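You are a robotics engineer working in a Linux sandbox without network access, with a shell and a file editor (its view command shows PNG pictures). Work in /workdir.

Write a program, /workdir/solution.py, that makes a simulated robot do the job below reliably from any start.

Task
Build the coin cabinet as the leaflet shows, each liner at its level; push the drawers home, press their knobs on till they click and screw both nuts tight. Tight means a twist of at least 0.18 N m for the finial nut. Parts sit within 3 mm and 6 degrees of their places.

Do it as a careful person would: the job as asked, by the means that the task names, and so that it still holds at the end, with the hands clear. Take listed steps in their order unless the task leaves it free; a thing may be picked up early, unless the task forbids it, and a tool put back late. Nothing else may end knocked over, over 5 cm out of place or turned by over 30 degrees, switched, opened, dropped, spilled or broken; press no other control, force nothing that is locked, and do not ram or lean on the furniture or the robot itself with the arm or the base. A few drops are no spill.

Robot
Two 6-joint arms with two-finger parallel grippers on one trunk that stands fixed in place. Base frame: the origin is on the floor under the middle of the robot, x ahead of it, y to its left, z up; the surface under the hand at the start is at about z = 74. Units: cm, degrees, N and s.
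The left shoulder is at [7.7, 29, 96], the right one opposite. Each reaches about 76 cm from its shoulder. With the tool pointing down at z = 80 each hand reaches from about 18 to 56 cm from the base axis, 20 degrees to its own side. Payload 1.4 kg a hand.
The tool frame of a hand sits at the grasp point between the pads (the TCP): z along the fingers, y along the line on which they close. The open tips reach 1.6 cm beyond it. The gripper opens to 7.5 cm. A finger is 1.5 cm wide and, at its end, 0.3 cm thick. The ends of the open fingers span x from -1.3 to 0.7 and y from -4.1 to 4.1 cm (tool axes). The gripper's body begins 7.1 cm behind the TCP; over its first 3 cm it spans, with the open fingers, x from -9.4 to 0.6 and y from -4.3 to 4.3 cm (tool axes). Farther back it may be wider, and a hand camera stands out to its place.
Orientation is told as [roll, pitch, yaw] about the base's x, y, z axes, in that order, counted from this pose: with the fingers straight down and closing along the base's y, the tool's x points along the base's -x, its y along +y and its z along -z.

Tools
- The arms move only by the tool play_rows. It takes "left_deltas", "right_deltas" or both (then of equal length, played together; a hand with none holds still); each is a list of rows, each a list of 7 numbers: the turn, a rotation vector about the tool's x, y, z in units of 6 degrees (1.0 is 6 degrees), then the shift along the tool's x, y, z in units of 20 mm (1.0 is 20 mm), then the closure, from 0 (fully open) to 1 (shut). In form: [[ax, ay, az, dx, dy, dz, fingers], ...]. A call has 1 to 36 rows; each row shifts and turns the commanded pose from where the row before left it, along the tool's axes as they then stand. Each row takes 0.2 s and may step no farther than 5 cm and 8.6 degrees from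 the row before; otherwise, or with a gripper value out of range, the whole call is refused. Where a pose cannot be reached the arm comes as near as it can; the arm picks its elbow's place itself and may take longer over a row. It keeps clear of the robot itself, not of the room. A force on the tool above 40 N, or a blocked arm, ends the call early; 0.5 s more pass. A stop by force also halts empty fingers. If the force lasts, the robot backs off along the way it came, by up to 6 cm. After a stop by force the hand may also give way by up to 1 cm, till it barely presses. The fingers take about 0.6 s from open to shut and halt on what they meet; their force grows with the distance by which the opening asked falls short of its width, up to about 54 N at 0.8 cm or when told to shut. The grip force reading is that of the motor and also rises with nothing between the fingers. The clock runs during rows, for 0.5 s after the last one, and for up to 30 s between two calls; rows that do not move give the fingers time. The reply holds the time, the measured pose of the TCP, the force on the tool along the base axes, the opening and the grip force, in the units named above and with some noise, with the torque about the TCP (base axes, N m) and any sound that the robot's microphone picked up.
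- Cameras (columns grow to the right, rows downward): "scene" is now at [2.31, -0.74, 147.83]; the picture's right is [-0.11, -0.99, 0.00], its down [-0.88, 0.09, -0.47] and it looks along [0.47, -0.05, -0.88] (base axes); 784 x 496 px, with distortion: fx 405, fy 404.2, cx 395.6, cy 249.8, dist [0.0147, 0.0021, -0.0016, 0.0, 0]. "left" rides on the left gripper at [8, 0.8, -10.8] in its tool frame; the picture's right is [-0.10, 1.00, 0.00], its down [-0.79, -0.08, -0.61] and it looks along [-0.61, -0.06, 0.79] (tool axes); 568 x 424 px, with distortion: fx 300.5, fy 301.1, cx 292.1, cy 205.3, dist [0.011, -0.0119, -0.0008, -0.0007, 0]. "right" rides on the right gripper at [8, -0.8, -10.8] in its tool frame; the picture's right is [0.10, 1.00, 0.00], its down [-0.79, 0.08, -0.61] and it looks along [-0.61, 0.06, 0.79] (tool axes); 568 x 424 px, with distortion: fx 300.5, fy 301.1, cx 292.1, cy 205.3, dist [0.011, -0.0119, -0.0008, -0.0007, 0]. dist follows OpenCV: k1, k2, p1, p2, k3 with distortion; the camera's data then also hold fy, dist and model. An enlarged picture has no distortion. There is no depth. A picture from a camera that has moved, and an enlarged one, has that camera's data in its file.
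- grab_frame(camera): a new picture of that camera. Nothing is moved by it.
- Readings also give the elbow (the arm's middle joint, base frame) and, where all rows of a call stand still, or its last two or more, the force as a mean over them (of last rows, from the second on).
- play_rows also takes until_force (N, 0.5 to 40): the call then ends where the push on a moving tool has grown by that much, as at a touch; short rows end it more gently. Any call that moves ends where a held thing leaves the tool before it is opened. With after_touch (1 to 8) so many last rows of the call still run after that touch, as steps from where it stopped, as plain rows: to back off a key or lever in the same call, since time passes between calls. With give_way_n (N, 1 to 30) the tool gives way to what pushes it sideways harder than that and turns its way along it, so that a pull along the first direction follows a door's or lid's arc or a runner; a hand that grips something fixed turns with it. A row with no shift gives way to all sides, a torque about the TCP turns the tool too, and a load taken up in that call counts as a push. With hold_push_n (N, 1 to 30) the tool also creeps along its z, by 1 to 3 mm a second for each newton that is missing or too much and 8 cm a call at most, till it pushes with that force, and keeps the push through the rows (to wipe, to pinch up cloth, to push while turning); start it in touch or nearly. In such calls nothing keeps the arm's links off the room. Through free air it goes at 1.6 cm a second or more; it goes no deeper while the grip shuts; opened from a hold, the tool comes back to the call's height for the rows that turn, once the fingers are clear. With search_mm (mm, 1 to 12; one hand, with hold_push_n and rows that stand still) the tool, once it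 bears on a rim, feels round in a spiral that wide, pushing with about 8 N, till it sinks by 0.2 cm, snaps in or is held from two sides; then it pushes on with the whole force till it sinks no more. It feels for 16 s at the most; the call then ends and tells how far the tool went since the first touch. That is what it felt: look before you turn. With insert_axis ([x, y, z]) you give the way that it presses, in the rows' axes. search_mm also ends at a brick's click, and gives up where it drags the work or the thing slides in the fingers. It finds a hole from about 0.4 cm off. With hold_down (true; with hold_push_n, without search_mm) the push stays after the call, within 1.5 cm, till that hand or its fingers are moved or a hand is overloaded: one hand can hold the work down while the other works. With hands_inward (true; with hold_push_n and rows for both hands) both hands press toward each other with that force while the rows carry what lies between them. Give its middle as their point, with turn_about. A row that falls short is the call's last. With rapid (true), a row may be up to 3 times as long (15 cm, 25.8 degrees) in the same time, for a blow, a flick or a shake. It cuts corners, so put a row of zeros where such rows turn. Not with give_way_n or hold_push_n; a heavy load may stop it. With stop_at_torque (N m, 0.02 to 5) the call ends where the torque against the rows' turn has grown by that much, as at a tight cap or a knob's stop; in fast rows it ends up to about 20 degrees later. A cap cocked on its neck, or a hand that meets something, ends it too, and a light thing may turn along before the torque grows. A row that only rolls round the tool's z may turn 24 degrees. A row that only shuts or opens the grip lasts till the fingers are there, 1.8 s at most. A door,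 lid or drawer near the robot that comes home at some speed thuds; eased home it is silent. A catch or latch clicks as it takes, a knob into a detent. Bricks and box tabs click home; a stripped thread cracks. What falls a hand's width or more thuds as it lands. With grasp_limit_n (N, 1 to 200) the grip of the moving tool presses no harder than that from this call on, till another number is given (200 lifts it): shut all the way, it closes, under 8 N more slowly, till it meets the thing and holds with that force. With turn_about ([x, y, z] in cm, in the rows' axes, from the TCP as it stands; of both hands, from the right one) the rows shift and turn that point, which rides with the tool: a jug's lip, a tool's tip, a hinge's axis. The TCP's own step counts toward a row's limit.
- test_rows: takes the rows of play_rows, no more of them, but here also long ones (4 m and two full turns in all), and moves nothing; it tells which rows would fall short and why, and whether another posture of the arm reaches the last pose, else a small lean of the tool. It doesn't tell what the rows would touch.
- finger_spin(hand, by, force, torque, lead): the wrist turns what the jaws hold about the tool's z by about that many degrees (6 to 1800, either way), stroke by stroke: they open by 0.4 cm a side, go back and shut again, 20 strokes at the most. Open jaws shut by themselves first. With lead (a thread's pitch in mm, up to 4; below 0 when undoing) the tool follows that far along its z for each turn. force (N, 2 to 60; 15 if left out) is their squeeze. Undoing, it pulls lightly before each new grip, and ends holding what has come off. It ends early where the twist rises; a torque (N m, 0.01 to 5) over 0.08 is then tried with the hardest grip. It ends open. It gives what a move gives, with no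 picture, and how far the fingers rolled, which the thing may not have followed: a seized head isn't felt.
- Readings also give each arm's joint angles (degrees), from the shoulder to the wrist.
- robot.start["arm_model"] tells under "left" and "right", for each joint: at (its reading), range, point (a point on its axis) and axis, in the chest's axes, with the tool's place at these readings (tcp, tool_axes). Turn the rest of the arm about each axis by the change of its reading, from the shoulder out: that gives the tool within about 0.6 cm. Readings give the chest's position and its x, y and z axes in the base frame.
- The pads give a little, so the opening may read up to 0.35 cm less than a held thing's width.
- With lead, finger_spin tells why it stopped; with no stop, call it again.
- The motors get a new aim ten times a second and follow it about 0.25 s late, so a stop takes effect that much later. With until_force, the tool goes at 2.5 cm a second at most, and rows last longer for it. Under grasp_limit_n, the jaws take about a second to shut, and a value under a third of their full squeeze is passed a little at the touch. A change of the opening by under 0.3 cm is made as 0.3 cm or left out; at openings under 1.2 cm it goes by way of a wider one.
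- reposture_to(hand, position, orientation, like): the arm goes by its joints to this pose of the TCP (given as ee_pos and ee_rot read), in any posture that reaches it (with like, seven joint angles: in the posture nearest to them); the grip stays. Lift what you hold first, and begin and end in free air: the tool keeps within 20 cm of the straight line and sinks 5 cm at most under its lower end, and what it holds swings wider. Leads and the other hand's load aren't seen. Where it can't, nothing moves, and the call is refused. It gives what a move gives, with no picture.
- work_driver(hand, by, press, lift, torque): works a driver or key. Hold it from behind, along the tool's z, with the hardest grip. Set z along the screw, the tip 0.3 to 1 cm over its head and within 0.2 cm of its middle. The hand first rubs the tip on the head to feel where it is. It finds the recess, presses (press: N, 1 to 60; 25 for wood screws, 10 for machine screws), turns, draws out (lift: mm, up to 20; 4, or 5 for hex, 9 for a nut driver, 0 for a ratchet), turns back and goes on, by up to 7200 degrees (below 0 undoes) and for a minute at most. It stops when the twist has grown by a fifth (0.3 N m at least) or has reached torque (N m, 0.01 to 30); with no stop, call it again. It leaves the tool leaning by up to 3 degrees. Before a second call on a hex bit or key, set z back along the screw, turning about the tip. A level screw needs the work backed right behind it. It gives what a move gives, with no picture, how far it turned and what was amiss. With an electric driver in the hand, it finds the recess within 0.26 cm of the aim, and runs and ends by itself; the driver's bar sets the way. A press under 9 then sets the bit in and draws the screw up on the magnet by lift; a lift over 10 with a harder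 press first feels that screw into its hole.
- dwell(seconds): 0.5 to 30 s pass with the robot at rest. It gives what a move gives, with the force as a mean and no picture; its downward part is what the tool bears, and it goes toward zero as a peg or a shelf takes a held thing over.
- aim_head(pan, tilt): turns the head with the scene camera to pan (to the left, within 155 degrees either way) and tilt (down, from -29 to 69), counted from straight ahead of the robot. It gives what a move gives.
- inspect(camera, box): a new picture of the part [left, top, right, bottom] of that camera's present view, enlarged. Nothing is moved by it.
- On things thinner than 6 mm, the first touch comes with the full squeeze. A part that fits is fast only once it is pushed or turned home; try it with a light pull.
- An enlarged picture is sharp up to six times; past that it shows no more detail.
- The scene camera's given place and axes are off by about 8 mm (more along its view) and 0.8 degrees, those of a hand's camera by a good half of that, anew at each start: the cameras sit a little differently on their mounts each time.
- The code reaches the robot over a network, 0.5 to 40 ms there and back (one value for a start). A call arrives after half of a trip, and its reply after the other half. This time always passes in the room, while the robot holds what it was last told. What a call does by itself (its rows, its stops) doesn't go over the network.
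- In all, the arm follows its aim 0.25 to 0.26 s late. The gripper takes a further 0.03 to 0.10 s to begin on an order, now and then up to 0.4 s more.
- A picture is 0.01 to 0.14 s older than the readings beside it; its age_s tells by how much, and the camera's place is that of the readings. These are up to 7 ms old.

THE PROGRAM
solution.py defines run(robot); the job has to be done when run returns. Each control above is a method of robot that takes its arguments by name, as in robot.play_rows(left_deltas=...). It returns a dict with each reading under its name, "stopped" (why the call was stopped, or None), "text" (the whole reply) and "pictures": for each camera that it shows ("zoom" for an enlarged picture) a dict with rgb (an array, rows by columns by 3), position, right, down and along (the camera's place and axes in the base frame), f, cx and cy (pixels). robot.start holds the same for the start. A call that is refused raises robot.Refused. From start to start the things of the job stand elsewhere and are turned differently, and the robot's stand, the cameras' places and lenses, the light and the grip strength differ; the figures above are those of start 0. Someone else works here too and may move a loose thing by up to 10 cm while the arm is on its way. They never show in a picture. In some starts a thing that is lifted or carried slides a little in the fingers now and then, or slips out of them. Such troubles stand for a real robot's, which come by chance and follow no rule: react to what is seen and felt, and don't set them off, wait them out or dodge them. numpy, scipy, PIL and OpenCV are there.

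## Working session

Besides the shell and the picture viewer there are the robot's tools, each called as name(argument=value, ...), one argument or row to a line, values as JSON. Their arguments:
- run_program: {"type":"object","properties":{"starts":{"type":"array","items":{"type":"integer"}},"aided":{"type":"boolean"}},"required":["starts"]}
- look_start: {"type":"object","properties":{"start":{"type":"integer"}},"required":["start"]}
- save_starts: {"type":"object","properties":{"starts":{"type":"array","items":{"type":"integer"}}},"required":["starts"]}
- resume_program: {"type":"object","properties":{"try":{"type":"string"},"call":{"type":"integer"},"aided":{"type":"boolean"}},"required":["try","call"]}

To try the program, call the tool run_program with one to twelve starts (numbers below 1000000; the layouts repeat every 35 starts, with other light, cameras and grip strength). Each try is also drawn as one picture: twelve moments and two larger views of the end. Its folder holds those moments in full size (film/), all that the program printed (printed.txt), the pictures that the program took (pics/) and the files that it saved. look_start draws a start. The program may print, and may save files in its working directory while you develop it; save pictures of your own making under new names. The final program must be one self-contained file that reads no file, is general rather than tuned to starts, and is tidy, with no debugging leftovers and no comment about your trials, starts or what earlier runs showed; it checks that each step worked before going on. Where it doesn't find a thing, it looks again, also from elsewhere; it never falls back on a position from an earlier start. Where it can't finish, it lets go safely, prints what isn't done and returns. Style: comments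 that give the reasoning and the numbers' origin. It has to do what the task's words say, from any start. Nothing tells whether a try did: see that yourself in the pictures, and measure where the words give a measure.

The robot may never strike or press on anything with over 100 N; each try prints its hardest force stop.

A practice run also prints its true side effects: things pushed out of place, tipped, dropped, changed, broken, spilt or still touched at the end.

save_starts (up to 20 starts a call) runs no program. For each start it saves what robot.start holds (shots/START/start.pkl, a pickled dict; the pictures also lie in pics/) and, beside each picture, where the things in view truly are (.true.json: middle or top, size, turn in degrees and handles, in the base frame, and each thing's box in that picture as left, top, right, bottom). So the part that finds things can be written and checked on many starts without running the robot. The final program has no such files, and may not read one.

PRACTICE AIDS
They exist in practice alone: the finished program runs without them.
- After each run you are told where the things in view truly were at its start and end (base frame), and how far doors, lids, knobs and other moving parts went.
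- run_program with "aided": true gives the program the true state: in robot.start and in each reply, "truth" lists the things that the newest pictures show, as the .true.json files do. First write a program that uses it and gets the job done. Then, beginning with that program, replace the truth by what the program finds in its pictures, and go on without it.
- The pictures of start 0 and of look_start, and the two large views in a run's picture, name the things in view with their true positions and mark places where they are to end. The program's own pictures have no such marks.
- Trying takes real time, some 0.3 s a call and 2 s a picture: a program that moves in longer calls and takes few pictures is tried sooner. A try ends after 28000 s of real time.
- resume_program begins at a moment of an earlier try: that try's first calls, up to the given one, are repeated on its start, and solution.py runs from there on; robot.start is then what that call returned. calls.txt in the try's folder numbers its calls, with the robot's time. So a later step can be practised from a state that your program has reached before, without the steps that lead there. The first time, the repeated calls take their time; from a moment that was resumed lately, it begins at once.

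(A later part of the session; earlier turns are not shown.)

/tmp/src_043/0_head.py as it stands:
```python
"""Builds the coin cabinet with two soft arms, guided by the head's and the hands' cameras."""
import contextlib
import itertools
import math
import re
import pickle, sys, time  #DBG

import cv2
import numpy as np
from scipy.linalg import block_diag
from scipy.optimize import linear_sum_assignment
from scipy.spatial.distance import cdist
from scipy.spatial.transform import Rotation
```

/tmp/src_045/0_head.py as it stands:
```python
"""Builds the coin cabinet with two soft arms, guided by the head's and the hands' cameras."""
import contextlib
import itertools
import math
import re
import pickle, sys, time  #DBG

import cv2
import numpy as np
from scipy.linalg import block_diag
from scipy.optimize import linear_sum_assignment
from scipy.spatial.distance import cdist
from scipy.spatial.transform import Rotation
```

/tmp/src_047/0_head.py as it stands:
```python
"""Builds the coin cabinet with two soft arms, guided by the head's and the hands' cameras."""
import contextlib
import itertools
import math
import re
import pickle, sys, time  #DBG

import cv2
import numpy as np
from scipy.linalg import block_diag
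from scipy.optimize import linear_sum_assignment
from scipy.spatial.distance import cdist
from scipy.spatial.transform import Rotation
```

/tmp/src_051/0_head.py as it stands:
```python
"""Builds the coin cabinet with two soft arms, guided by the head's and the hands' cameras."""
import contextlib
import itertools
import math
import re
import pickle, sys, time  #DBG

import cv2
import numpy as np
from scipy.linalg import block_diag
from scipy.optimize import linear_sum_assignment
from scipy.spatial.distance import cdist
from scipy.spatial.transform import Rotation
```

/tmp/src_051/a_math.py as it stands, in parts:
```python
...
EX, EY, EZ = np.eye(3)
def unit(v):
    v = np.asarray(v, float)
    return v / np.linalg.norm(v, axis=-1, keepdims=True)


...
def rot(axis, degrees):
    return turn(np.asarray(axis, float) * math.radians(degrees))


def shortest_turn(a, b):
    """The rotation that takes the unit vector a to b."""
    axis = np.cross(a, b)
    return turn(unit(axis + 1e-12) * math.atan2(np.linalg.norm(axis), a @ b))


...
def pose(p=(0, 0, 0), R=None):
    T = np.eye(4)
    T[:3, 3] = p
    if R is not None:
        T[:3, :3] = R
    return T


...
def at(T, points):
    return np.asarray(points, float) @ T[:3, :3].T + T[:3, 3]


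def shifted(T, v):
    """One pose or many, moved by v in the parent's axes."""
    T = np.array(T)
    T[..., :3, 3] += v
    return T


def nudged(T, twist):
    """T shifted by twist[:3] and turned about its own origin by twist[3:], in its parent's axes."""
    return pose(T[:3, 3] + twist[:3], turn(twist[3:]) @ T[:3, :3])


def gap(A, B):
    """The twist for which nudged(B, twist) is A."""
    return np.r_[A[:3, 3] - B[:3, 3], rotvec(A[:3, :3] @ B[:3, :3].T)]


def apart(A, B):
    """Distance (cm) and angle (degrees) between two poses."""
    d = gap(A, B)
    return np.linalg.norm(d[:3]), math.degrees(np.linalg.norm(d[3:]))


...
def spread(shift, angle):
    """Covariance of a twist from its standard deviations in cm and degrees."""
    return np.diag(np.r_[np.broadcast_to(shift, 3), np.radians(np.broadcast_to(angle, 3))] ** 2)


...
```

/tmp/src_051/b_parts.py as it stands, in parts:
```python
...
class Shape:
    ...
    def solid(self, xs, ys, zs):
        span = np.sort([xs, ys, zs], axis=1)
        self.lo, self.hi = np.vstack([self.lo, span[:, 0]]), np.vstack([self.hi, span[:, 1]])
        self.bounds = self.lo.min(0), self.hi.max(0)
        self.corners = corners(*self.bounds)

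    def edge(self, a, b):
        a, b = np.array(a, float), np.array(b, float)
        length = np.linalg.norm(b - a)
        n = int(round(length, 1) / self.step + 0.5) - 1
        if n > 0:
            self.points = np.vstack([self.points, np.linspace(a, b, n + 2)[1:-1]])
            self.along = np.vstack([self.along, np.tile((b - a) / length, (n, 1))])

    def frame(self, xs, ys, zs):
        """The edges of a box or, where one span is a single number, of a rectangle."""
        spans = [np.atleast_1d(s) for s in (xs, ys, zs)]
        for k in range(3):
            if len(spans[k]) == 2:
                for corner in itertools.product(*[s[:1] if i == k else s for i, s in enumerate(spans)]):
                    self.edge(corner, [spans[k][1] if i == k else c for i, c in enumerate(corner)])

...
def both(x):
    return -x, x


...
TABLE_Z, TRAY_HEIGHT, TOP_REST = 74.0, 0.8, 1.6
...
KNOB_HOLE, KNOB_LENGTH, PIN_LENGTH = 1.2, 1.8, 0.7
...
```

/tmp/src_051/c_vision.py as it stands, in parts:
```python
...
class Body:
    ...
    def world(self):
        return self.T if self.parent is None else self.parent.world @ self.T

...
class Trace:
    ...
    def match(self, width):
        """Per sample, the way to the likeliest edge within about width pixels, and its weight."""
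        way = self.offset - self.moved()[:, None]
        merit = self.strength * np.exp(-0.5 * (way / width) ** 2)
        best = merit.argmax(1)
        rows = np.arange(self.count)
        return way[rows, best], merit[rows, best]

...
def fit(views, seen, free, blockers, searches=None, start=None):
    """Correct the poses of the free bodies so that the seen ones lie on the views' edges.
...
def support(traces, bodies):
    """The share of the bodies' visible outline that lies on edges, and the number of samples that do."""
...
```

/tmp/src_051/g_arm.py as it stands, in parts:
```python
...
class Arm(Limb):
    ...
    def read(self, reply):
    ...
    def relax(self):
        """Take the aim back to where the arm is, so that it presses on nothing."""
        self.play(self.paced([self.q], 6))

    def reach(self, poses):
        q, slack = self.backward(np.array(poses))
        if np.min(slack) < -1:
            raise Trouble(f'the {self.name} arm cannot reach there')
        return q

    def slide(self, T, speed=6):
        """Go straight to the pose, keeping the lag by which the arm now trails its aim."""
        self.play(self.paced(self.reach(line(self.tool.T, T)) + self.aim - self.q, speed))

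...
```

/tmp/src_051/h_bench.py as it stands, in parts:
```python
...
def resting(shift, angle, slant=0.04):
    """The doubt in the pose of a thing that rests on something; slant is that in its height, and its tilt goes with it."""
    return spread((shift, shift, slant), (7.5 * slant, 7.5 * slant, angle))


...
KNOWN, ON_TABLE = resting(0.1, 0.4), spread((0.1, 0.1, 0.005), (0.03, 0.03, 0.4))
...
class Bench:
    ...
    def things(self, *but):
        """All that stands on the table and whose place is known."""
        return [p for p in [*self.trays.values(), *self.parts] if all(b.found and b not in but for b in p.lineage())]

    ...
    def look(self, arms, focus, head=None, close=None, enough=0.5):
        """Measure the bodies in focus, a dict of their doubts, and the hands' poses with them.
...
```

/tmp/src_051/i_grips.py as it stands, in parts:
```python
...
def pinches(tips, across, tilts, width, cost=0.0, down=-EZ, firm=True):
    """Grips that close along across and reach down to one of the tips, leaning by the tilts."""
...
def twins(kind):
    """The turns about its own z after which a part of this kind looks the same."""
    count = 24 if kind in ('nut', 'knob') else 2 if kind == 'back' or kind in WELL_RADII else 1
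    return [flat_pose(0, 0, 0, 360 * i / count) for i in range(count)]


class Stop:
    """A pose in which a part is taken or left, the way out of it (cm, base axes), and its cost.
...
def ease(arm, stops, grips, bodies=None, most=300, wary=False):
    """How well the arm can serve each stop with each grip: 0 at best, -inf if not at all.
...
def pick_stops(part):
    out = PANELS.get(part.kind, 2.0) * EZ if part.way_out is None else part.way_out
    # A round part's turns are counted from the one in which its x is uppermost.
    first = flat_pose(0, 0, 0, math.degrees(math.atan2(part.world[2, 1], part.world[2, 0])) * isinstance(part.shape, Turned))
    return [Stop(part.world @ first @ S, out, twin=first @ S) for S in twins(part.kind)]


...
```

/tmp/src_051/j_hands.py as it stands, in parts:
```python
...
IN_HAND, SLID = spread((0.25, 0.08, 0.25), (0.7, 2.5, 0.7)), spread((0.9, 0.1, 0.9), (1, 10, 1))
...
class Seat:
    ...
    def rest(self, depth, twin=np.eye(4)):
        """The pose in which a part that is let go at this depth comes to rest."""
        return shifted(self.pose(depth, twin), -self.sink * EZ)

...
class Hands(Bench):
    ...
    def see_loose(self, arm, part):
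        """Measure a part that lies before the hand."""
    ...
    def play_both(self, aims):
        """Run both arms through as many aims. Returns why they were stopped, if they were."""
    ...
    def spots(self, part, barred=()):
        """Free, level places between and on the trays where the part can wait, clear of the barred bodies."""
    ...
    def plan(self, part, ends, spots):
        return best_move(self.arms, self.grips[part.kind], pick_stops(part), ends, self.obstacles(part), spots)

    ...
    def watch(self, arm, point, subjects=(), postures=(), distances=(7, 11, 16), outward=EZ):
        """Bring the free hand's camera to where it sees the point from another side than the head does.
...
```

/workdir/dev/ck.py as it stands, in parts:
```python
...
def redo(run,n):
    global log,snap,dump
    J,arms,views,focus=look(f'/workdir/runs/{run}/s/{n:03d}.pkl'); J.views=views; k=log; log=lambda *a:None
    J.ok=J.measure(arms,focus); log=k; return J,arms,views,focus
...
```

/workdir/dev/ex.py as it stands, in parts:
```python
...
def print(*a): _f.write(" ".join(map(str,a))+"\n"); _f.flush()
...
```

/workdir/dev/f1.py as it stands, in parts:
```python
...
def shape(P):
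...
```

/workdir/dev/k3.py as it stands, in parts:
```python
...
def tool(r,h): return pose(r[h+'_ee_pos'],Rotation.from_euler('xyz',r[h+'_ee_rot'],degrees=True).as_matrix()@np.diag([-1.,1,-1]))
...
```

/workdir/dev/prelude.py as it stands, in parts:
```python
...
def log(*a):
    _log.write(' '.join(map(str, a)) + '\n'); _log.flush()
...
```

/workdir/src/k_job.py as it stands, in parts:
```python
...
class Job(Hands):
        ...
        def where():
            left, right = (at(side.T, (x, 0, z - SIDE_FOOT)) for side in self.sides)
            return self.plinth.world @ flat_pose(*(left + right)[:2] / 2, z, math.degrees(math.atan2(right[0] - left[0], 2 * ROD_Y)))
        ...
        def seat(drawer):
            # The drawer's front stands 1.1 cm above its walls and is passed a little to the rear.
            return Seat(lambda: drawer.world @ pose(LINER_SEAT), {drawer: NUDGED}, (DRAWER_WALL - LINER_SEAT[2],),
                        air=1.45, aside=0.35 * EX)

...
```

```bash
cd /workdir; dev/pa <<'E'
@@ b_
<<<<
LINER_SEAT = 9.57, 1.2, (4.94, 0, 0.36)
====
LINER_SEAT = 9.57, 1.2, (4.94, 0, 0.46)
>>>>
<<<<
    s.frame((0.79, 9.09), both(5.22), (0.36, 1.2))
    s.solid((0.79, 9.57), both(5.73), (0, 0.36))
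====
    s.frame((0.79, 9.09), both(5.22), (0.46, 1.2))
    s.solid((0.79, 9.57), both(5.73), (0, 0.46))
>>>>
@@ i_
<<<<
pinches([(0.395, y, 1.15)], EX
====
pinches([(0.395, y, 1.3)], EX
>>>>
<<<<
        + pinches([(9.33, 0, 0.6)], EX, leans[2:-2], 0.48, 0.8)
        + pinches([(x, y, 0.6) for x in (4, 7)
====
        + pinches([(9.33, 0, 0.87)], EX, leans[2:-2], 0.48, 0.8)
        + pinches([(x, y, 0.87) for x in (4, 7)
>>>>
@@ j_
<<<<
# The pads fix a held
====
LOOSE_FIT = spread((0.08, 0.08, 0.03), (0.4, 0.4, 0.7))      # the play of a part in its seat
# The pads fix a held
>>>>
<<<<
    def off(self, part, short=0):
…
    def takes(self, part):
====
    def shaken(self):
        """The hosts' doubts after a jolt. What is held in a seat has no more play than before."""
        return {host: doubt if doubt is LOOSE_FIT else 12 * doubt for host, doubt in self.hosts.items()}

    def rests(self, part):
        """The poses in which the part may be left. One that is let go short of home may stay as far in as it has got."""
        depth = np.clip(self.depth(part), 0, max(self.shorts) and max(self.shorts) + 0.5)
        return [self.rest(depth, S) for S in twins(part.kind)]

    def off(self, part):
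        """How far the worst corner of the part lies from its place; for a round part, the worst end."""
        points = part.shape.corners * ((0, 0, 1) if isinstance(part.shape, Turned) else 1)
        return np.linalg.norm([at(T, points) - at(part.world, points) for T in self.rests(part)], axis=2).max(1).min()

    def takes(self, part):
>>>>
<<<<
        depth = np.clip(self.depth(part), 0, max(self.shorts) and max(self.shorts) + 0.5)
        if self.off(part, depth) > (0.6 if self.gates else 1.5):
            return False
        T = min((self.rest(depth, S) for S in twins(part.kind)), key=lambda T: apart(T, part.world)[1])
====
        if self.off(part) > (0.6 if self.gates else 1.5):
            return False
        T = min(self.rests(part), key=lambda T: apart(T, part.world)[1])
>>>>
<<<<
    def carry_plinth(self, goal, height):
====
    def land(self, height, patience):
        """Lower both hands in small steps, each until it is at the height or has fallen behind its steps by patience."""
        asked = np.array([arm.tool.T[2, 3] for arm in self.arms])
        for _ in range(18):
            now = np.array([arm.tool.T[2, 3] for arm in self.arms])
            steps = 0.3 * ((now > height) & (now - asked < patience))
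            log('  land', now - height, now - asked)  #DBG
            if not steps.any():
                break
            self.play_both([[arm.aim + arm.reach(shifted(arm.tool.T, -step * EZ)) - arm.q] for arm, step in zip(self.arms, steps)])
            asked -= steps

    def carry_plinth(self, goal, height):
>>>>
<<<<
shifted(goal, -0.5 * EZ)]):
====
shifted(goal, 1.5 * EZ)]):
>>>>
<<<<
        log(' carried'
====
        # A rod may have slid down in the fingers, so the last stretch goes by feel. After a stop the joints' play comes first.
        self.land(TABLE_Z + height, 0.9 if stopped else 0.5)
        log(' carried'
>>>>
<<<<
            if stopped:
                arm.slide(shifted(arm.tool.T, (TABLE_Z + height - arm.tool.T[2, 3]) * EZ), 3)
            arm.relax()
====
            arm.relax()
>>>>
<<<<
        part, wide = arms[0].held, {host: 12 * doubt for host, doubt in seat.hosts.items()}
====
        part = arms[0].held
>>>>
<<<<
        hosts, before, pivot = wide if shaken else seat.hosts
====
        hosts, before, pivot = seat.shaken() if shaken else seat.hosts
>>>>
<<<<
{**wide, part: SLID}
====
{**seat.shaken(), part: SLID}
>>>>
<<<<
        log('  fed in: off %.2f' % seat.off(part, stop.short))  #DBG
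        return seat.off(part, stop.short) < 0.55
====
        log('  fed in: off %.2f' % seat.off(part))  #DBG
        return seat.off(part) < 0.55
>>>>
<<<<
{**{host: 9 * doubt for host, doubt in seat.hosts.items()}, part: spread(0.3, 2)}
====
{**seat.shaken(), part: spread(0.3, 2)}
>>>>
<<<<
'off %.2f' % seat.off(part, stop.short), gap
====
'off %.2f' % seat.off(part), gap
>>>>
@@ k_
<<<<
LOOSE_FIT = spread((0.08, 0.08, 0.03), (0.4, 0.4, 0.7))     # the play of a part in its seat
====
>>>>
@@ h_
<<<<
            # What only helped keeps its height and tilt, which would otherwise wander from look to look.
            for body, T in zip(free, start):
                if body in things and body not in focus:
                    body.T = nudged(T, gap(body.T, T) * (1, 1, 0, 0, 0, 1))
====
            # What only helped keeps its height and tilt, and a round part its spin: they would wander from look to look.
            for body, T in zip(free, start):
                if body in things and body not in focus:
                    body.T = nudged(T, gap(body.T, T) * (1, 1, 0, 0, 0, 1))
                elif isinstance(body.shape, Turned):
                    body.T = unspun(body.T, T)
>>>>
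@@ a_
<<<<
def rotvec(R):
====
def unspun(T, before):
    """The pose with T's place and z axis that is turned least from the one before."""
    return pose(T[:3, 3], shortest_turn(before[:3, 2], T[:3, 2]) @ before[:3, :3])


def rotvec(R):
>>>>
E
sed -n 1,9p src/k_job.py; grep -n "TROUBLE" runs/051_start45/dbg.txt runs/051_start51/dbg.txt runs/051_start53/dbg.txt | cut -c1-190
```

```text
# ---------------------------------------------------------------------------
# The job, in the leaflet's order
# ---------------------------------------------------------------------------
PANEL_X = 51.0      # as far out as this the fingers still close square on a panel that faces the robot
DRAGGED = spread((0.6, 0.6, 0.005), (0.03, 0.03, 2))        # the doubt in a tray that was slid along
TIGHT = 0.3         # N m; 0.18 are asked for, and the pads slip on the knurl long before the thread could strip
SLIDING = spread((0.3, 0.08, 0.02), (0.2, 0.2, 0.7))        # the doubt in a drawer on its rails


runs/051_start45/dbg.txt:406:TROUBLE liner 1 the left arm fell short in row 11 (row 11: the arm would meet the other arm; short by 1.7 cm and 5.0 degrees) 
runs/051_start45/dbg.txt:429:TROUBLE liner 1 the left arm fell short in row 11 (row 11: the arm would meet the other arm; short by 1.5 cm and 5.0 degrees) 
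runs/051_start45/dbg.txt:516:TROUBLE drawer 1 the left arm stopped in row 10 (left hand): the held thing left the tool; the commanded pose is now the measured one 
runs/051_start45/dbg.txt:708:TROUBLE drawer 2 the left arm stopped in row 5 (left hand): the held thing left the tool; the commanded pose is now the measured one 
runs/051_start45/dbg.txt:807:TROUBLE liner 3 the blue liner is not where or as it was 
runs/051_start45/dbg.txt:900:TROUBLE drawer 3 the fingers missed the drawer 3 
runs/051_start45/dbg.txt:1111:TROUBLE drawer 3 the drawer 3 does not go in 
runs/051_start45/dbg.txt:1917:TROUBLE nut 2 the nut 1 is not where or as it was 
runs/051_start45/dbg.txt:1923:TROUBLE nut 2 no hand can bring the nut 1 to its place 
runs/051_start45/dbg.txt:1939:TROUBLE nut 2 the right arm fell short in row 1 (row 1: the arm is stretched; short by 0.0 cm and 8.0 degrees) 
runs/051_start45/dbg.txt:1952:TROUBLE nut 2 the right arm cannot reach there 
runs/051_start51/dbg.txt:642:TROUBLE liner 3 the blue liner is not where or as it was 
runs/051_start51/dbg.txt:835:TROUBLE drawer 4 the fingers missed the drawer 4 
runs/051_start51/dbg.txt:853:TROUBLE drawer 4 the fingers missed the drawer 4 
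runs/051_start51/dbg.txt:871:TROUBLE drawer 4 the fingers missed the drawer 4 
runs/051_start51/dbg.txt:1157:TROUBLE knob 2 there is no room for that grip on the knob 2 
runs/051_start51/dbg.txt:1288:TROUBLE knob 3 the knob 1 is not where or as it was 
runs/051_start51/dbg.txt:1451:TROUBLE knob 4 no hand reaches there 
runs/051_start51/dbg.txt:1462:TROUBLE knob 4 no hand reaches there 
runs/051_start51/dbg.txt:1471:TROUBLE knob 4 no hand reaches there 
runs/051_start51/dbg.txt:1480:TROUBLE knob 4 no hand reaches there 
runs/051_start51/dbg.txt:1532:TROUBLE knob 4 the knob 1 is not where or as it was 
runs/051_start51/dbg.txt:1888:TROUBLE screw 2 the left arm cannot reach there 
runs/051_start51/dbg.txt:1896:TROUBLE screw 2 the left arm cannot reach there 
runs/051_start53/dbg.txt:893:TROUBLE knob 1 there is no room for that grip on the knob 2 
runs/051_start53/dbg.txt:1294:TROUBLE knob 3 the knob 3 does not go in 
runs/051_start53/dbg.txt:1367:TROUBLE knob 3 the knob 3 is not where or as it was 
runs/051_start53/dbg.txt:1588:TROUBLE nut 1 the right arm stopped in row 13 (right hand): the held thing left the tool; the commanded pose is now the measured one 
runs/051_start53/dbg.txt:1683:TROUBLE nut 2 the left arm stopped in row 3 (left hand): the held thing left the tool; the commanded pose is now the measured one 
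runs/051_start53/dbg.txt:1762:TROUBLE nut 2 the nut 2 is not where or as it was 
```

```bash
cd /workdir; W=210 dev/l 051_start45 1900 2010; echo; A=1 W=200 dev/l 051_start51 1440 1470;  W=200 dev/l 051_start51 1480 1560
```

```text
1917 TROUBLE nut 2 the nut 1 is not where or as it was 
1922 choose {1: -inf}
1923 TROUBLE nut 2 no hand can bring the nut 1 to its place 
1931 choose {1: (-6.670710563199215)}
1932 TAKE nut 1 right score -6.7 tcp [0.44 0. 2.34] z [-0.75 0. -0.66] x [ 0.66 0. -0.75] to (array([27.44, 17.88, 74. ]), -90)
1934  look #165 c1981 True [0.95] right [-0.17 0.02 -0.03 -0.04 0.46 0.01] 
1936  at grip, miss [ 0.39 -0.02 0.94 -0.25 -1.54 -0.15] opening 4.40
1938       REPLY play_rows None {'right hand out of reach, approached as far as the arm can': 'row 1 (row 1: the arm is stretched; short by 0.0 cm and 8.0 degrees)'}
1939 TROUBLE nut 2 the right arm fell short in row 1 (row 1: the arm is stretched; short by 0.0 cm and 8.0 degrees) 
1945 choose {1: (-2.986973517868936)}
1946 TAKE nut 1 right score -3.0 tcp [-0.62 0. 1.99] z [ 0.71 0. -0.71] x [-0.71 0. -0.71] to (array([45.13, 15.84, 89.2 ]), 53)
1948  look #166 c2015 True [0.92] right [-0.11 -0. 0.08 -0. 0.27 -0.04] 
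1950  look #167 c2019 True [0.92] right [-0.06 0.07 0.04 0.12 0.17 0.08] 
1952 TROUBLE nut 2 the right arm cannot reach there 
1957 choose {1: (-7.946291128541624)}
1958 TAKE nut 1 right score -7.9 tcp [0.54 0. 2.29] z [-0.8 0. -0.6] x [ 0.6 0. -0.8] to (array([ 38.96, -26.24, 74.8 ]), -120)
1960  look #168 c2043 False [0.9] right [-0.04 -0.2 0.03 -0.21 0.12 -0.32] 
1962  look #169 c2043 False [0.0, 0.0, 0.0] right [0. 0. 0. 0. 0. 0.] |

1440       REPLY play_rows None {'heard': 'snap'}
1441   press 2 [ 0.06 -0.01 -0.1 ] [-5.1 1.2 3.5] snap
1442  look #124 c1285 True [0.81, 0.79, 0.82] left [ 0.02 0.01 0. -0.08 -0.23 0.22] right [-0.02 -0.02 -0.03 0.02 0.07 0.07] 
1443       plinth [-0.01 -0.1 0. -0.01 0. -0.32] 0.85/221 0.00/0 0.92/217 0.00/0 0.83/85 
1444       drawer 3 [-0.07 0.12 0.01 -0.04 0.63 0.19] 0.80/166 0.88/74 0.60/12 0.90/28 0.97/35 
1445       knob 3 [ 0.04 -0.14 -0.07 0.01 -0.56 -0.17] 0.90/28 0.79/74 0.67/14 0.95/81 0.00/0 | 76 64 73 70 47 82 66 57
1446  placed knob 3 True off 0.15 [-0.06 -0.12 -0.04 -0.11 -0.77 0.04]
1447 push home 0.07432050966372117
1448 === CHECKPOINT knob 4 call 1285 real 2928 t 1674.6
1449 cabinet 0.9957514355817604 1.8106669991100302
1450 choose {3: -inf}
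1451 TROUBLE knob 4 no hand reaches there 
1452 travel left 1 legs to [ 24.04 32.78 112.11] [ 10. -30. 95. 80. 0. 0.] lag [ 0.64 -0.06 -0.18 0.54 -0.39 0.28]
1453 travel right 1 legs to [ 24.62 -33.64 112.02] [-10. -30. 95. 80. 0. 0.] lag [ 1.08 -0.11 0.01 -0.01 -0.99 0.56]
1454    spot top [58.69 -7.31 76.1 ] 0 0.85 624 False
1455    spot plinth [44. 14.33 74.02] -9 0.79 2370 False
1456    spot board [ 63.67 -23.94 74.64] 1 0.95 195 False
1457    spot nut 1 [ 56.93 -26.73 74.7 ] -10 0.99 96 False
1458    spot nut 2 [ 58. -22.52 74.71] -12 0.99 87 False
1459    spot knob 1 [ 44.92 -30.45 75.78] -179 0.67 26 False
1460 cabinet 1.027576662357697 2.3784836605398194
1461 choose {3: -inf}
1462 TROUBLE knob 4 no hand reaches there 
1463    spot top [58.73 -7.29 76.05] 0 0.87 982 False
1464    spot plinth [44.01 14.33 74.01] -9 0.79 2372 False
1465    spot board [ 63.68 -23.95 74.64] 1 0.95 195 False
1466    spot nut 1 [ 56.93 -26.74 74.7 ] -10 0.99 90 False
1467    spot nut 2 [ 58.01 -22.53 74.71] -12 0.99 87 False
1468    spot knob 1 [ 44.87 -30.43 75.83] -179 0.72 28 False
1469 cabinet 1.0192084396734358 2.341100483630326
1470 choose {3: -inf}
1480 TROUBLE knob 4 no hand reaches there 
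1487 cabinet 1.0094230669131088 2.345443408098663
1488 choose {3: (-12.973848091049762)}
1489 TAKE knob 1 right score -13.0 tcp [1.21 0. 0. ] z [-0.57 0. 0.82] x [-0.82 0. -0.57] to (array([ 40.44, -18.5 , 75.7 ]), -90)
1491  look #125 c1361 False [0.58, 0.67, 0.55] right [-0.02 -0. -0.05 -0.01 0.1 -0.24] 
1493  look #126 c1361 True [0.92] right [-0.05 0.06 0.03 0.21 0.14 -0.11] | 93 35 80
1532 TROUBLE knob 4 the knob 1 is not where or as it was 
1540 cabinet 1.0862412098810694 2.4822595171270048
1541 choose {3: (-6.871896862628301)}
1542 TAKE knob 1 right score -6.9 tcp [1.6 0. 0.82] z [-0.87 0. 0.5 ] x [-0.5 0. -0.87] to (array([ 40.44, -18.5 , 75.7 ]), -90)
1544  look #127 c1384 True [0.8, 0.86, 0.83] right [-0.04 0.02 0.02 0.1 -0.06 0.26] 
1546  at grip, miss [-0.04 0.06 -0.1 -0.1 0.11 -0.12] opening 3.60
1548 PUT knob 1 right [ 40.44 -18.5 75.7 ] 0
1550  look #128 c1396 True [0.83, 0.77, 0.87] right [ 0.06 -0.03 0.22 -0.04 -0.05 -0.23] 
1552   line up: miss 1.06 [ 0.03 0.15 1. 1.28 -0.22 -0.42]
1553  look #129 c1400 True [0.88, 0.88, 0.88] right [ 0.05 -0.04 0.02 -0.09 -0.11 -0.1 ] 
1555   line up: miss 0.24 [ 0.22 0.06 -0.02 0.63 -0.07 0.11]
```

```bash
cd /workdir; cat dev/ck.py; A=1 W=200 dev/l 051_start53 1215 1262 | grep -v " step \| travel"
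```

```text
# offline: load a checkpoint.  usage: exec(open('dev/ck.py').read()); J=load('runs/..../ck_x.pkl')
import glob,os,sys
exec(open('/workdir/src/0_head.py').read())
RESUME='';STOP='';SNAPS=0
os.makedirs('/tmp/ck',exist_ok=True); os.chdir('/tmp/ck')
exec(open('/workdir/dev/prelude.py').read()); os.chdir('/workdir')
for f in sorted(glob.glob('/workdir/src/[a-z]*.py')): exec(compile(open(f).read(),f,'exec'))
def log(*a): print(*a)
class _R: calls=0
def load(p):
    job,_=_U(open(p,'rb')).load(); job.grips=grip_table(); 'wall' in job.fixtures and setattr(job.fixtures['wall'],'shape',slab(both(70),(-60,-34.5),(0,100))); job.false_leads=getattr(job,'false_leads',[]); return job
def look(p):
    job,(arms,views,focus)=_U(open(p,'rb')).load(); job.false_leads=getattr(job,'false_leads',[]); return job,arms,views,focus
def show(views,bodies,things,sc=1,name='a'):
    ims=[_draw(v,bodies,things) for v in views]; h=max(i.shape[0] for i in ims)
    cv2.imwrite(f'/workdir/v/{name}.jpg',cv2.resize(np.hstack([np.pad(i,((0,h-i.shape[0]),(0,0),(0,0))) for i in ims]),None,fx=sc,fy=sc,interpolation=cv2.INTER_AREA),[1,92])
D=np.array((1,1,1,57.3,57.3,57.3))
import json
def pic(path):
    d=json.load(open(path[:-4]+'.json')); d=d.get('camera',d) if isinstance(d.get('camera'),dict) else d
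    d['rgb']=cv2.imread(path)[...,::-1].copy(); return d
def pics(run,kind=''): return sorted(glob.glob(f'/workdir/runs/{run}/pics/*{kind}.png'),key=lambda f:int(os.path.basename(f).split('_')[0]))
def why(J,a,stops,G,bodies,N=6):
    s0=ease(a,stops,G); s1=ease(a,stops,G,bodies); print(a.name,'joints ok',np.isfinite(s0).sum(),'%.1f'%s0.max(),'room ok',np.isfinite(s1).sum(),'%.1f'%s1.max()); out=[]
    for i,j in np.array(np.unravel_index(np.argsort(-s0.ravel())[:150],s0.shape)).T:
        if np.isfinite(s0[i,j]):
            T=stops[i].T@G[j].T; Ts=[drawn_back(T,G[j].back*k) for k in (0,.5,1)]+[shifted(T,stops[i].out*k) for k in (.5,1)]; q=a.backward(np.array(Ts))[0]
            out.append((a.room(q,bodies,G[j].width+.8,wary=False).min(),i,j,q,T))
    for room,i,j,q,T in sorted(out,key=lambda e:-e[0])[:N]:
        tr=clearance(placed(GUARD_BALLS,a.forward(q)[1]),GUARD_BALLS[:,3],[TRUNK]).min()
        k=TRUNK.shape; TRUNK.shape=slab((0,1),(0,1),(0,1))
        r={b.name:round(float(a.room(q,[b],G[j].width+.8,wary=False).min()),2) for b in bodies}; TRUNK.shape=k
        print('  ',round(s0[i,j],1),'g%d'%j,'z',T[:3,2],'x',T[:3,0],'trunk %.2f'%tr,q[0].round(),{k:v for k,v in r.items() if v<0.2})
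def kseat(J,i):
    d=J.drawers[i]; return Seat(lambda: d.world @ pose((0, 0, KNOB_HOLE), rot(EY, -90)),{}, (PIN_LENGTH,), air=0.6)
def snaps(run,a,b):
    L=open(f'/workdir/runs/{run}/dbg.txt').read().split('=== CHECKPOINT '); import re as _re
    on=False; out=[]
    for blk in L:
        if blk.startswith(b+' call'): break
        on=on or blk.startswith(a+' call')
        if on: out+=[int(x) for x in _re.findall(r'look #(\d+)',blk)]
    return out
def redo(run,n):
    global log,snap,dump
    J,arms,views,focus=look(f'/workdir/runs/{run}/s/{n:03d}.pkl'); J.views=views; k=log; log=lambda *a:None
    J.ok=J.measure(arms,focus); log=k; return J,arms,views,focus
def rectify(v,T,ys,zs,ppc=50):
    Y,Z=np.meshgrid(np.arange(ys[1],ys[0],-1/ppc),np.arange(zs[1],zs[0],-1/ppc)); px=v.project(at(T,np.dstack([0*Y,Y,Z])))[0]
    return v.sample(v.rgb,px)[...,::-1]
1215   press 8 [-0.02 0.08 -0.07] [-8.4 4.1 1.7] 
1216   press 10 [ 0.07 0.07 -0.11] [-7.5 0.9 0.6] 
1217   press 12 [ 0.08 0.04 -0.11] [-7.8 2.7 -0.7] 
1218   press 14 [ 0.08 0.04 -0.15] [-10.6 4.3 0.7] 
1219   press 16 [ 0.16 0.01 -0.34] [-11.6 4.4 -1.5] 
1220   press 18 [ 0.16 -0.17 -0.51] [-7.1 0.7 0.4] 
1221   press 20 [ 0.31 -0.28 -0.81] [-8.6 0.9 -1. ] 
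1222   press 22 [ 0.25 -0.14 -1.01] [-7.5 -0.2 1. ] 
1223 GRIP right -0.6026753891193787 [ 2. -0.62 13.18] z [ 0. 0.71 -0.71] x [-0. -0.71 -0.71]
1225  look #120 c1242 True [0.76, 0.57, 0.76] right [ 0.06 -0.09 -0.05 0.08 -0.2 0.53] 
1226       plinth [0.46 0.04 0.01 0. 0.09 1.02] 0.84/32 0.42/27 | 92 81 53 94 61 82 91
1227   hold down [-0.13 -0.13 -1.18 -0.01 0.01 -0. ] [-3.5 -4.8 16.5]
1228   press 2 [ 0.23 -0.09 -0.21] [-1.8 3. -0.8] 
1229   press 4 [ 0.2 0.01 -0.25] [-3.1 0.8 1.4] 
1230   press 6 [ 0.13 0.04 -0.28] [-1. -0.1 3.6] 
1231   press 8 [ 0.17 0.07 -0.35] [-4.3 -0.9 0.8] 
1232   press 10 [ 0.17 0.12 -0.37] [-8. -2.4 2.3] 
1233   press 12 [ 0.15 0.1 -0.39] [-10.9 2.9 4.4] 
1234   press 14 [ 0.19 0.13 -0.43] [-11.9 0.5 6.1] 
1235   press 16 [ 0.17 0.14 -0.44] [-15.6 3. 7.2] 
1236   press 18 [ 0.17 0.15 -0.46] [-14.3 -1.6 9.4] 
1237   press 20 [ 0.19 0.09 -0.47] [-14.2 -1.4 9. ] 
1238   press 22 [ 0.18 0.1 -0.49] [-18.5 2.6 8.8] 
1239   press 24 [ 0.17 0.09 -0.52] [-21.4 2.5 8.1] 
1240   press 26 [ 0.17 0.1 -0.53] [-18.9 2.2 11.7] 
1241   held down [-0.08 -0.13 -1.17 -0.01 0. -0.01] [-1.4 -3.5 18.2]
1243  look #121 c1269 True [0.8, 0.84, 0.83] left [ 0.04 0.12 -0.07 0.08 -0.09 0.28] right [-0.13 0.04 0.12 -0.23 -0.07 0.1 ] 
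1244       plinth [-0. -0.17 -0.01 -0.06 0.05 -0.08] 0.85/227 0.67/14 0.94/226 0.97/71 0.65/40 
1245       drawer 3 [-0.05 0.14 -0.02 0.21 2.21 0.07] 0.99/80 1.00/84 0.87/48 0.81/118 1.00/19 
1246       knob 3 [-0.02 0.03 0.01 0.19 -0.64 0.15] 0.94/16 0.91/52 0.67/4 0.82/28 0.00/0 | 88 52 68 71 82 91 89 91 84
1247   drawn out True 1.8701970719242773
1248  look #122 c1274 True [0.85, 0.86, 0.85] left [ 0.01 0. -0. -0.02 -0.01 0.03] right [ 0.01 -0.01 0.01 0.08 -0.14 0.02] 
1249       plinth [ 0.03 0.01 -0. -0.02 -0. -0.02] 0.83/226 0.00/0 0.88/210 0.98/44 0.64/56 
1250       drawer 3 [ 0. 0.01 -0. -0.02 0.08 0.15] 0.99/80 0.99/75 0.87/47 0.81/114 1.00/17 
1251       knob 3 [-0.01 0. 0. -0.39 -0.14 -0.31] 1.00/18 1.00/55 0.80/4 0.77/20 0.00/0 | 88 58 66 75 79 90 94 90 89
1252   line up: miss 0.75 [-0.63 -0. -0.33 -0.16 -3.9 -1.83]
1253  look #123 c1281 True [0.83, 0.83, 0.62] left [-0.02 -0.11 0.06 -0.03 0.07 -0.2 ] right [ 0.04 0.02 0.01 -0.03 -0.08 -0.05] 
1254       plinth [ 0.04 0.06 -0. -0. 0. -0.08] 0.82/216 0.00/0 0.88/211 1.00/45 0.65/24 
1255       drawer 3 [ 0.16 0.03 0. -0.45 -0.3 -2.02] 0.96/119 0.78/90 0.79/38 0.73/91 0.00/0 
1256       knob 3 [ 0.08 -0.01 -0.09 0. 0.77 0. ] 0.94/17 0.98/56 0.00/0 0.47/9 0.00/0 | 100 84 65 73 92 73 80 94 92
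1257   line up: miss 0.46 [-0.36 -0.21 0.1 0.64 1.07 2.13]
1258  look #124 c1288 True [0.69, 0.84, 0.83] left [-0.06 -0. -0.07 0. 0.01 0.09] right [ 0.01 0.01 0.02 -0.01 0.07 -0.06] 
1259       plinth [-0. 0. 0. -0. 0. 0.05] 0.76/195 0.00/0 0.89/213 0.98/44 0.54/31 
1260       drawer 3 [ 0.01 0.02 -0.03 -0.07 0.02 -0.25] 0.98/120 0.95/107 0.77/33 0.70/81 0.00/0 
1261       knob 3 [-0.07 0. 0.1 -0.02 0.01 -0.01] 1.00/18 0.96/54 1.00/3 0.68/15 0.00/0 | 80 60 64 49 77 89 94 71 92
1262   line up: miss 0.12 [ 0. -0.08 -0.09 0.23 0.11 0.63]
```

```bash
cd /workdir; cat > dev/t31.py <<'E'
exec(open('dev/ck.py').read())
import re as _re
runs=sys.argv[1:]
for run in runs:
    L=open(f'runs/{run}/dbg.txt').read().split('\n')
    for k,l in enumerate(L):
        if l.startswith('TAKE knob'):
            for m in L[k+1:k+6]:
                g=_re.match(r' look #(\d+) \S+ True',m)
                if g:
                    n=int(g[1])
                    J,arms,views,focus=redo(run,n)
                    ks=[p for p in focus if p.kind=='knob']
                    if not ks: break
                    p=ks[0]
                    if abs(p.T[2,2])>0.5: break
                    T0=p.T; out=[]
                    up=unit(np.cross(T0[:3,2],np.cross(EZ,T0[:3,2])))
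                    c=at(T0,(0,0,0.9))
                    for T in (T0, pose(c,rot(EZ,180))@pose(-c)@T0):
                        p.T,p.cov=T,resting(0.3,6)
                        tr=fit(views,[p],[p],J.things(p)+[p])
                        s,cn=support(tr,[p]); out.append((s,cn,cn*(1-3*(1-s)/max(s,1e-3)),' '.join('%.2f/%d'%support([t for t in tr if t.view is v],[p]) for v in views)))
                    sight=unit(p.middle-arms[0].camera.world[:3,3])
                    print(run,n,'endon %.2f'%abs(sight@T0[:3,2]),*['| %.2f %d m%.0f %s'%o for o in out],'FLIP' if out[1][2]>out[0][2] else '',flush=True)
                    break
E
(python3 dev/t31.py 051_start53 051_start42 051_start43 051_start44 051_start45 051_start46 > /tmp/a.txt 2>&1 &  python3 dev/t31.py 051_start47 051_start48 051_start49 051_start50 051_start51 051_start52 > /tmp/b.txt 2>&1; wait); cat /tmp/a.txt /tmp/b.txt | cut -c1-150
```

```text
051_start53 91 endon 0.98 | 0.82 150 m54 0.90/26 0.81/71 0.82/53 | 0.76 177 m12 0.67/26 0.89/113 0.58/38 
051_start53 92 endon 0.99 | 0.91 128 m89 0.85/23 0.93/79 0.90/26 | 0.84 160 m70 0.74/29 0.89/117 0.70/14 
051_start53 97 endon 0.98 | 0.91 159 m111 0.92/24 1.00/80 0.80/55 | 0.73 141 m-15 0.88/28 0.72/73 0.68/40 
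051_start53 106 endon 0.95 | 0.72 154 m-29 0.74/25 0.65/72 0.80/57 | 0.81 214 m64 0.76/34 0.75/107 0.96/73 FLIP
051_start53 131 endon 0.48 | 0.81 171 m54 0.77/37 0.82/127 1.00/7 | 0.64 129 m-87 0.77/36 0.60/93 0.00/0 
051_start53 134 endon 0.98 | 0.96 152 m131 0.83/25 0.99/93 0.97/34 | 0.85 153 m75 0.79/30 0.87/103 0.87/20 
051_start53 139 endon 0.71 | 0.84 226 m97 0.96/45 0.80/130 0.86/51 | 0.72 170 m-28 0.79/33 0.74/108 0.59/29 
051_start53 143 endon 0.95 | 0.96 207 m180 0.85/29 0.99/108 0.96/70 | 0.84 222 m93 0.82/37 0.91/131 0.71/54 
051_start42 94 endon 0.97 | 0.88 182 m107 0.58/18 0.98/92 0.88/72 | 0.74 178 m-11 0.62/28 0.82/107 0.65/43 
051_start42 100 endon 0.66 | 0.93 245 m188 0.88/45 0.96/152 0.87/48 | 0.65 162 m-96 0.67/33 0.62/95 0.76/34 
051_start42 104 endon 0.95 | 0.96 212 m188 0.89/33 0.98/108 0.97/71 | 0.82 223 m79 0.78/38 0.92/132 0.68/53 
051_start42 110 endon 0.83 | 0.87 174 m93 0.87/39 0.86/118 0.94/17 | 0.72 122 m-19 0.87/33 0.68/81 0.67/8 
051_start42 113 endon 0.95 | 0.94 207 m168 0.78/29 0.97/107 0.97/71 | 0.83 225 m90 0.67/33 0.97/139 0.69/53 
051_start43 101 endon 0.97 | 0.95 165 m141 0.79/27 1.00/94 0.98/44 | 0.78 155 m23 0.74/32 0.83/102 0.64/21 
051_start43 113 endon 0.84 | 0.92 208 m154 0.80/40 0.97/147 0.88/21 | 0.77 145 m13 0.86/32 0.88/103 0.29/10 
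051_start43 116 endon 0.95 | 0.96 209 m185 0.89/31 0.99/108 0.96/70 | 0.82 219 m72 0.83/38 0.90/130 0.65/51 
051_start44 104 endon 0.98 | 0.84 172 m73 0.79/26 0.77/72 0.95/74 | 0.77 171 m15 0.74/32 0.84/99 0.65/40 
051_start44 111 endon 0.93 | 0.84 125 m53 0.68/25 0.89/100 0.00/0 | 0.77 150 m15 0.75/36 0.78/114 0.00/0 
051_start44 119 endon 0.93 | 0.77 115 m10 0.95/35 0.71/80 0.00/0 | 0.71 138 m-33 0.75/36 0.69/102 0.00/0 
051_start45 135 endon 0.12 | 0.90 239 m158 0.80/39 0.94/140 0.88/60 | 0.63 162 m-120 0.51/24 0.68/94 0.63/44 
051_start45 139 endon 0.84 | 0.82 193 m64 0.80/40 0.80/120 0.92/33 | 0.75 142 m-2 0.78/31 0.75/93 0.69/18 
051_start45 142 endon 0.95 | 0.96 205 m178 0.86/31 0.98/108 0.97/66 | 0.85 224 m101 0.77/36 0.94/135 0.72/53 
051_start46 97 endon 0.50 | 0.85 240 m108 0.81/43 0.90/141 0.76/56 | 0.60 168 m-168 0.57/29 0.63/97 0.56/42 
051_start46 108 endon 0.51 | 0.90 228 m150 0.73/37 0.93/148 0.98/43 | 0.66 161 m-91 0.60/31 0.65/105 0.78/25 
051_start46 112 endon 0.96 | 0.94 177 m144 0.82/31 0.99/108 0.93/38 | 0.79 174 m36 0.70/35 0.84/121 0.69/18 
051_start46 120 endon 0.47 | 0.88 260 m158 0.91/49 0.93/145 0.79/66 | 0.63 188 m-139 0.78/40 0.61/95 0.58/53 
051_start47 99 endon 0.97 | 0.94 161 m128 0.77/24 0.98/92 0.96/45 | 0.85 166 m76 0.66/27 0.97/123 0.57/16 
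051_start47 104 endon 0.95 | 0.91 162 m111 0.74/23 0.98/95 0.86/44 | 0.77 156 m15 0.74/29 0.76/97 0.81/30 
051_start47 109 endon 0.10 | 0.93 245 m188 0.98/45 0.94/132 0.87/68 | 0.67 182 m-82 0.81/39 0.65/96 0.63/47 
051_start47 112 endon 0.97 | 0.73 80 m-7 0.82/23 0.70/57 0.00/0 | 0.75 113 m-1 0.68/26 0.77/87 0.00/0 FLIP
051_start48 99 endon 0.98 | 0.67 74 m-37 0.86/24 0.60/50 0.00/0 | 0.57 83 m-106 0.72/28 0.51/55 0.00/0 
051_start48 103 endon 0.82 | 0.93 204 m159 0.90/37 0.92/121 0.98/46 | 0.74 176 m-7 0.74/35 0.73/112 0.78/29 
051_start49 100 endon 0.50 | 0.88 237 m141 0.85/44 0.95/148 0.74/45 | 0.70 184 m-56 0.63/32 0.70/109 0.74/43 
051_start49 104 endon 0.97 | 0.92 187 m139 0.91/30 1.00/97 0.82/60 | 0.77 188 m20 0.91/39 0.95/120 0.39/29 
051_start49 109 endon 0.01 | 0.84 123 m54 0.94/33 0.80/78 0.86/12 | 0.67 116 m-58 0.66/29 0.65/80 1.00/7 
051_start49 113 endon 0.98 | 0.72 138 m-24 0.94/32 0.72/68 0.59/38 | 0.60 140 m-136 0.87/39 0.58/70 0.46/31 
051_start49 120 endon 0.98 | 0.90 171 m114 0.74/23 0.99/85 0.86/63 | 0.75 165 m3 0.68/26 0.79/84 0.73/55 
051_start50 102 endon 0.83 | 0.86 161 m83 0.87/34 0.87/109 0.82/18 | 0.86 125 m62 0.83/24 0.85/83 0.95/18 
051_start50 107 endon 0.96 | 0.96 204 m177 0.86/30 0.99/108 0.96/66 | 0.87 219 m120 0.74/34 0.92/131 0.86/54 
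051_start51 94 endon 0.96 | 0.83 119 m44 0.82/14 0.93/51 0.75/54 | 0.82 103 m34 0.88/14 0.95/41 0.72/48 
051_start51 103 endon 0.83 | 0.93 189 m144 0.86/31 0.98/118 0.85/40 | 0.79 187 m37 0.68/32 0.82/126 0.81/29 
051_start51 106 endon 0.98 | 0.79 100 m19 1.00/33 0.71/67 0.00/0 | 0.75 117 m-3 0.87/34 0.70/83 0.00/0 
051_start51 114 endon 0.99 | 0.86 96 m48 0.71/22 0.91/74 0.00/0 | 0.88 77 m44 0.95/20 0.85/57 0.00/0 
051_start51 127 endon 0.83 | 0.81 219 m69 0.90/43 0.76/115 0.87/61 | 0.72 169 m-32 0.81/34 0.71/95 0.66/40 
051_start52 105 endon 0.21 | 0.91 243 m174 0.96/45 0.94/131 0.84/67 | 0.67 187 m-89 0.72/36 0.65/96 0.68/55 
051_start52 110 endon 0.84 | 0.85 213 m99 0.80/39 0.84/128 0.94/46 | 0.66 152 m-88 0.78/31 0.68/93 0.50/28 
051_start52 113 endon 0.95 | 0.93 184 m142 0.79/27 1.00/109 0.87/48 | 0.85 191 m92 0.76/34 0.86/124 0.94/33 
```

```bash
cd /workdir; dev/pa <<'E'
@@ h_
<<<<
                # Each sample that finds no edge outweighs three that do.
                merit = count * (1 - 3 * (1 - share) / share)
                if best is None or merit > best[0]:
                    best = (merit, part.T)
====
                if best is None or evidence(share, count) > best[0]:
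                    best = (evidence(share, count), part.T)
>>>>
<<<<
def resting(shift, angle, slant=0.04):
====
def evidence(share, count):
    """What speaks for a fit in which count samples, that share of all, found an edge. Each miss outweighs three finds."""
    return count * (1 - 3 * (1 - share) / max(share, 0.01))


def resting(shift, angle, slant=0.04):
>>>>
<<<<
    def search(self, part, overview):
====
    def lies_reversed(self, knob):
        """Seen end-on, a knob has much the same outline either way round. If the last look's pictures
        clearly favour the other way, it is turned about."""
        T, head, scores = knob.T, at(knob.T, KNOB_LENGTH / 2 * EZ), []
        for knob.T in (T, pose(head, rot(EZ, 180)) @ pose(-head) @ T):
            knob.cov = resting(0.3, 6)
            scores.append(evidence(*support(fit(self.views, [knob], [knob], self.things()), [knob])))
        reverse = scores[1] > scores[0] + 25
        log('  reversed?', scores)  #DBG
        knob.T, knob.cov = knob.T if reverse else T, KNOWN
        return reverse

    def search(self, part, overview):
>>>>
@@ j_
<<<<
                part.T, seen = pose(part.T[:3, 3], shortest_turn(R[:, 2], part.T[:3, 2]) @ R), True
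        if not seen:
====
                part.T, seen = unspun(part.T, before), True
        if not seen or part.kind == 'knob' and self.lies_reversed(part):
>>>>
<<<<
            point, R = part.middle, part.T[:3, :3]
====
            point, before = part.middle, part.T
>>>>
<<<<
            elif part.T[:3, 2] @ R[:, 2] > math
====
            elif part.T[:3, 2] @ before[:3, 2] > math
>>>>
<<<<
    def park(self, arm):
====
    def nearest(self, point):
        return min(self.arms, key=lambda arm: np.linalg.norm(arm.base - point))

    def park(self, arm):
>>>>
<<<<
        arm = min(self.arms, key=lambda a: np.linalg.norm(a.base - seat.where()[:3, 3]))
====
        arm = self.nearest(seat.where()[:3, 3])
>>>>
<<<<
                if move is None and isinstance(part.shape, Turned):
                    # One that has tumbled may need more carries to get the right way up.
                    move = self.plan(part, self.spots(part), list)
====
                if move is None and isinstance(part.shape, Turned):
                    # The head alone may misjudge how it lies; and one that has tumbled may need more carries to get the right way up.
                    if self.watch(self.nearest(part.middle), part.middle, [part]):
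                        self.see_loose(self.nearest(part.middle), part)
                    move = self.plan(part, self.spots(part), list)
>>>>
@@ k_
<<<<
        arm = min(self.arms, key=lambda a: np.linalg.norm(a.base - part.middle))
====
        arm = self.nearest(part.middle)
>>>>
<<<<
        if isinstance(part.shape, Turned) and part.parent is None and not any(
                np.isfinite(ease(arm, pick_stops(part), self.grips[part.kind]).max()) for arm in self.arms):
====
        if isinstance(part.shape, Turned) and part.parent is None and not self.within_reach(part):
>>>>
<<<<
    def rake(self, part):
====
    def within_reach(self, part):
        """Whether any grip reaches the part. Once tries at it have failed, there has to be some reach to spare."""
        for arm in self.arms:
            spare = 1.2 * min(len(arm.taboos), 2) * unit((part.middle - arm.base) * (1, 1, 0))
            stops = [Stop(shifted(stop.T, spare), stop.out) for stop in pick_stops(part)]
            if np.isfinite(ease(arm, stops, self.grips[part.kind]).max()):
                return True
        return False

    def rake(self, part):
>>>>
E
sed -n '/def unlucky/,/^$/p' src/f_plan.py; grep -n "knob 3" runs/051_start53/dbg.txt | head -12 | cut -c1-200; grep -n "look #10[2-7]" runs/051_start53/dbg.txt | cut -c1-140
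```

```text
    def unlucky(self, q):
        """How much each posture is like those in which the present step has failed, 1 for each that it equals."""
        return sum(np.exp(-np.sum(((q - taboo) / (10, 10, 10, 20, 20, 20)) ** 2, -1)) for taboo in self.taboos) + 0 * q[..., 0]

75:   spot knob 3 [ 26.89 -31.5   75.66] -90 0.88 81 False
76:   spot knob 3 [ 26.89 -31.5   75.66] -90 0.88 81 False
77:   spot knob 3 [ 26.25 -32.81  75.03] -128 0.65 66 False
78:   spot knob 3 [ 26.13 -32.19  75.69] 5 0.67 64 False
902:   spot knob 3 [ 26.85 -31.56  75.67] -90 0.86 43 False
999:=== CHECKPOINT knob 3 call 1017 real 2116 t 1297.8
1002:TAKE knob 3 right score -6.2 tcp [1.34 0.   0.28] z [-0.71  0.    0.71] x [-0.71  0.   -0.71] to (array([27.47, 12.53, 74.9 ]), -90)
1006:      knob 3 [-0.21 -0.06  0.04 -0.32 -0.04  0.9 ] 0.77/36 0.75/106 0.78/62 | 93
1008:   spot knob 3 [ 26.6  -31.51  75.87] -89 0.81 220 False
1009:   spot knob 3 [ 27.48 -31.92  74.33] 14 0.47 96 False
1010:   spot knob 3 [ 27.58 -32.09  74.37] -148 0.56 111 False
1011:   spot knob 3 [ 27.49 -31.75  74.59] 38 0.6 119 False
1005: look #102 c1023 False [0.78, 0.67, 0.8] right [ 0.07 -0.1  -0.04 -0.36 -0.18  0.42] 
1007: look #103 c1023 True [0.96] right [ 0.04 -0.06  0.   -0.21 -0.1   0.3 ] | 97
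1050: look #104 c1035 True [0.82, 0.84, 0.8] right [-0.01  0.04 -0.03  0.21  0.28 -0.2 ] 
1061: look #105 c1050 True [0.85, 0.84, 0.85] right [-0.1   0.02 -0.07  0.12  0.09  0.4 ] 
1067: look #106 c1056 True [0.82, 0.63, 0.82] left [ 0.04  0.05 -0.05  0.16  0.04  0.15] 
1075: look #107 c1070 True [0.63, 0.7, 0.61] left [-0.04 -0.1  -0.14 -0.13  0.26 -0.19] right [ 0.09  0.02  0.02 -0.16  0.11 -0.32] 
```

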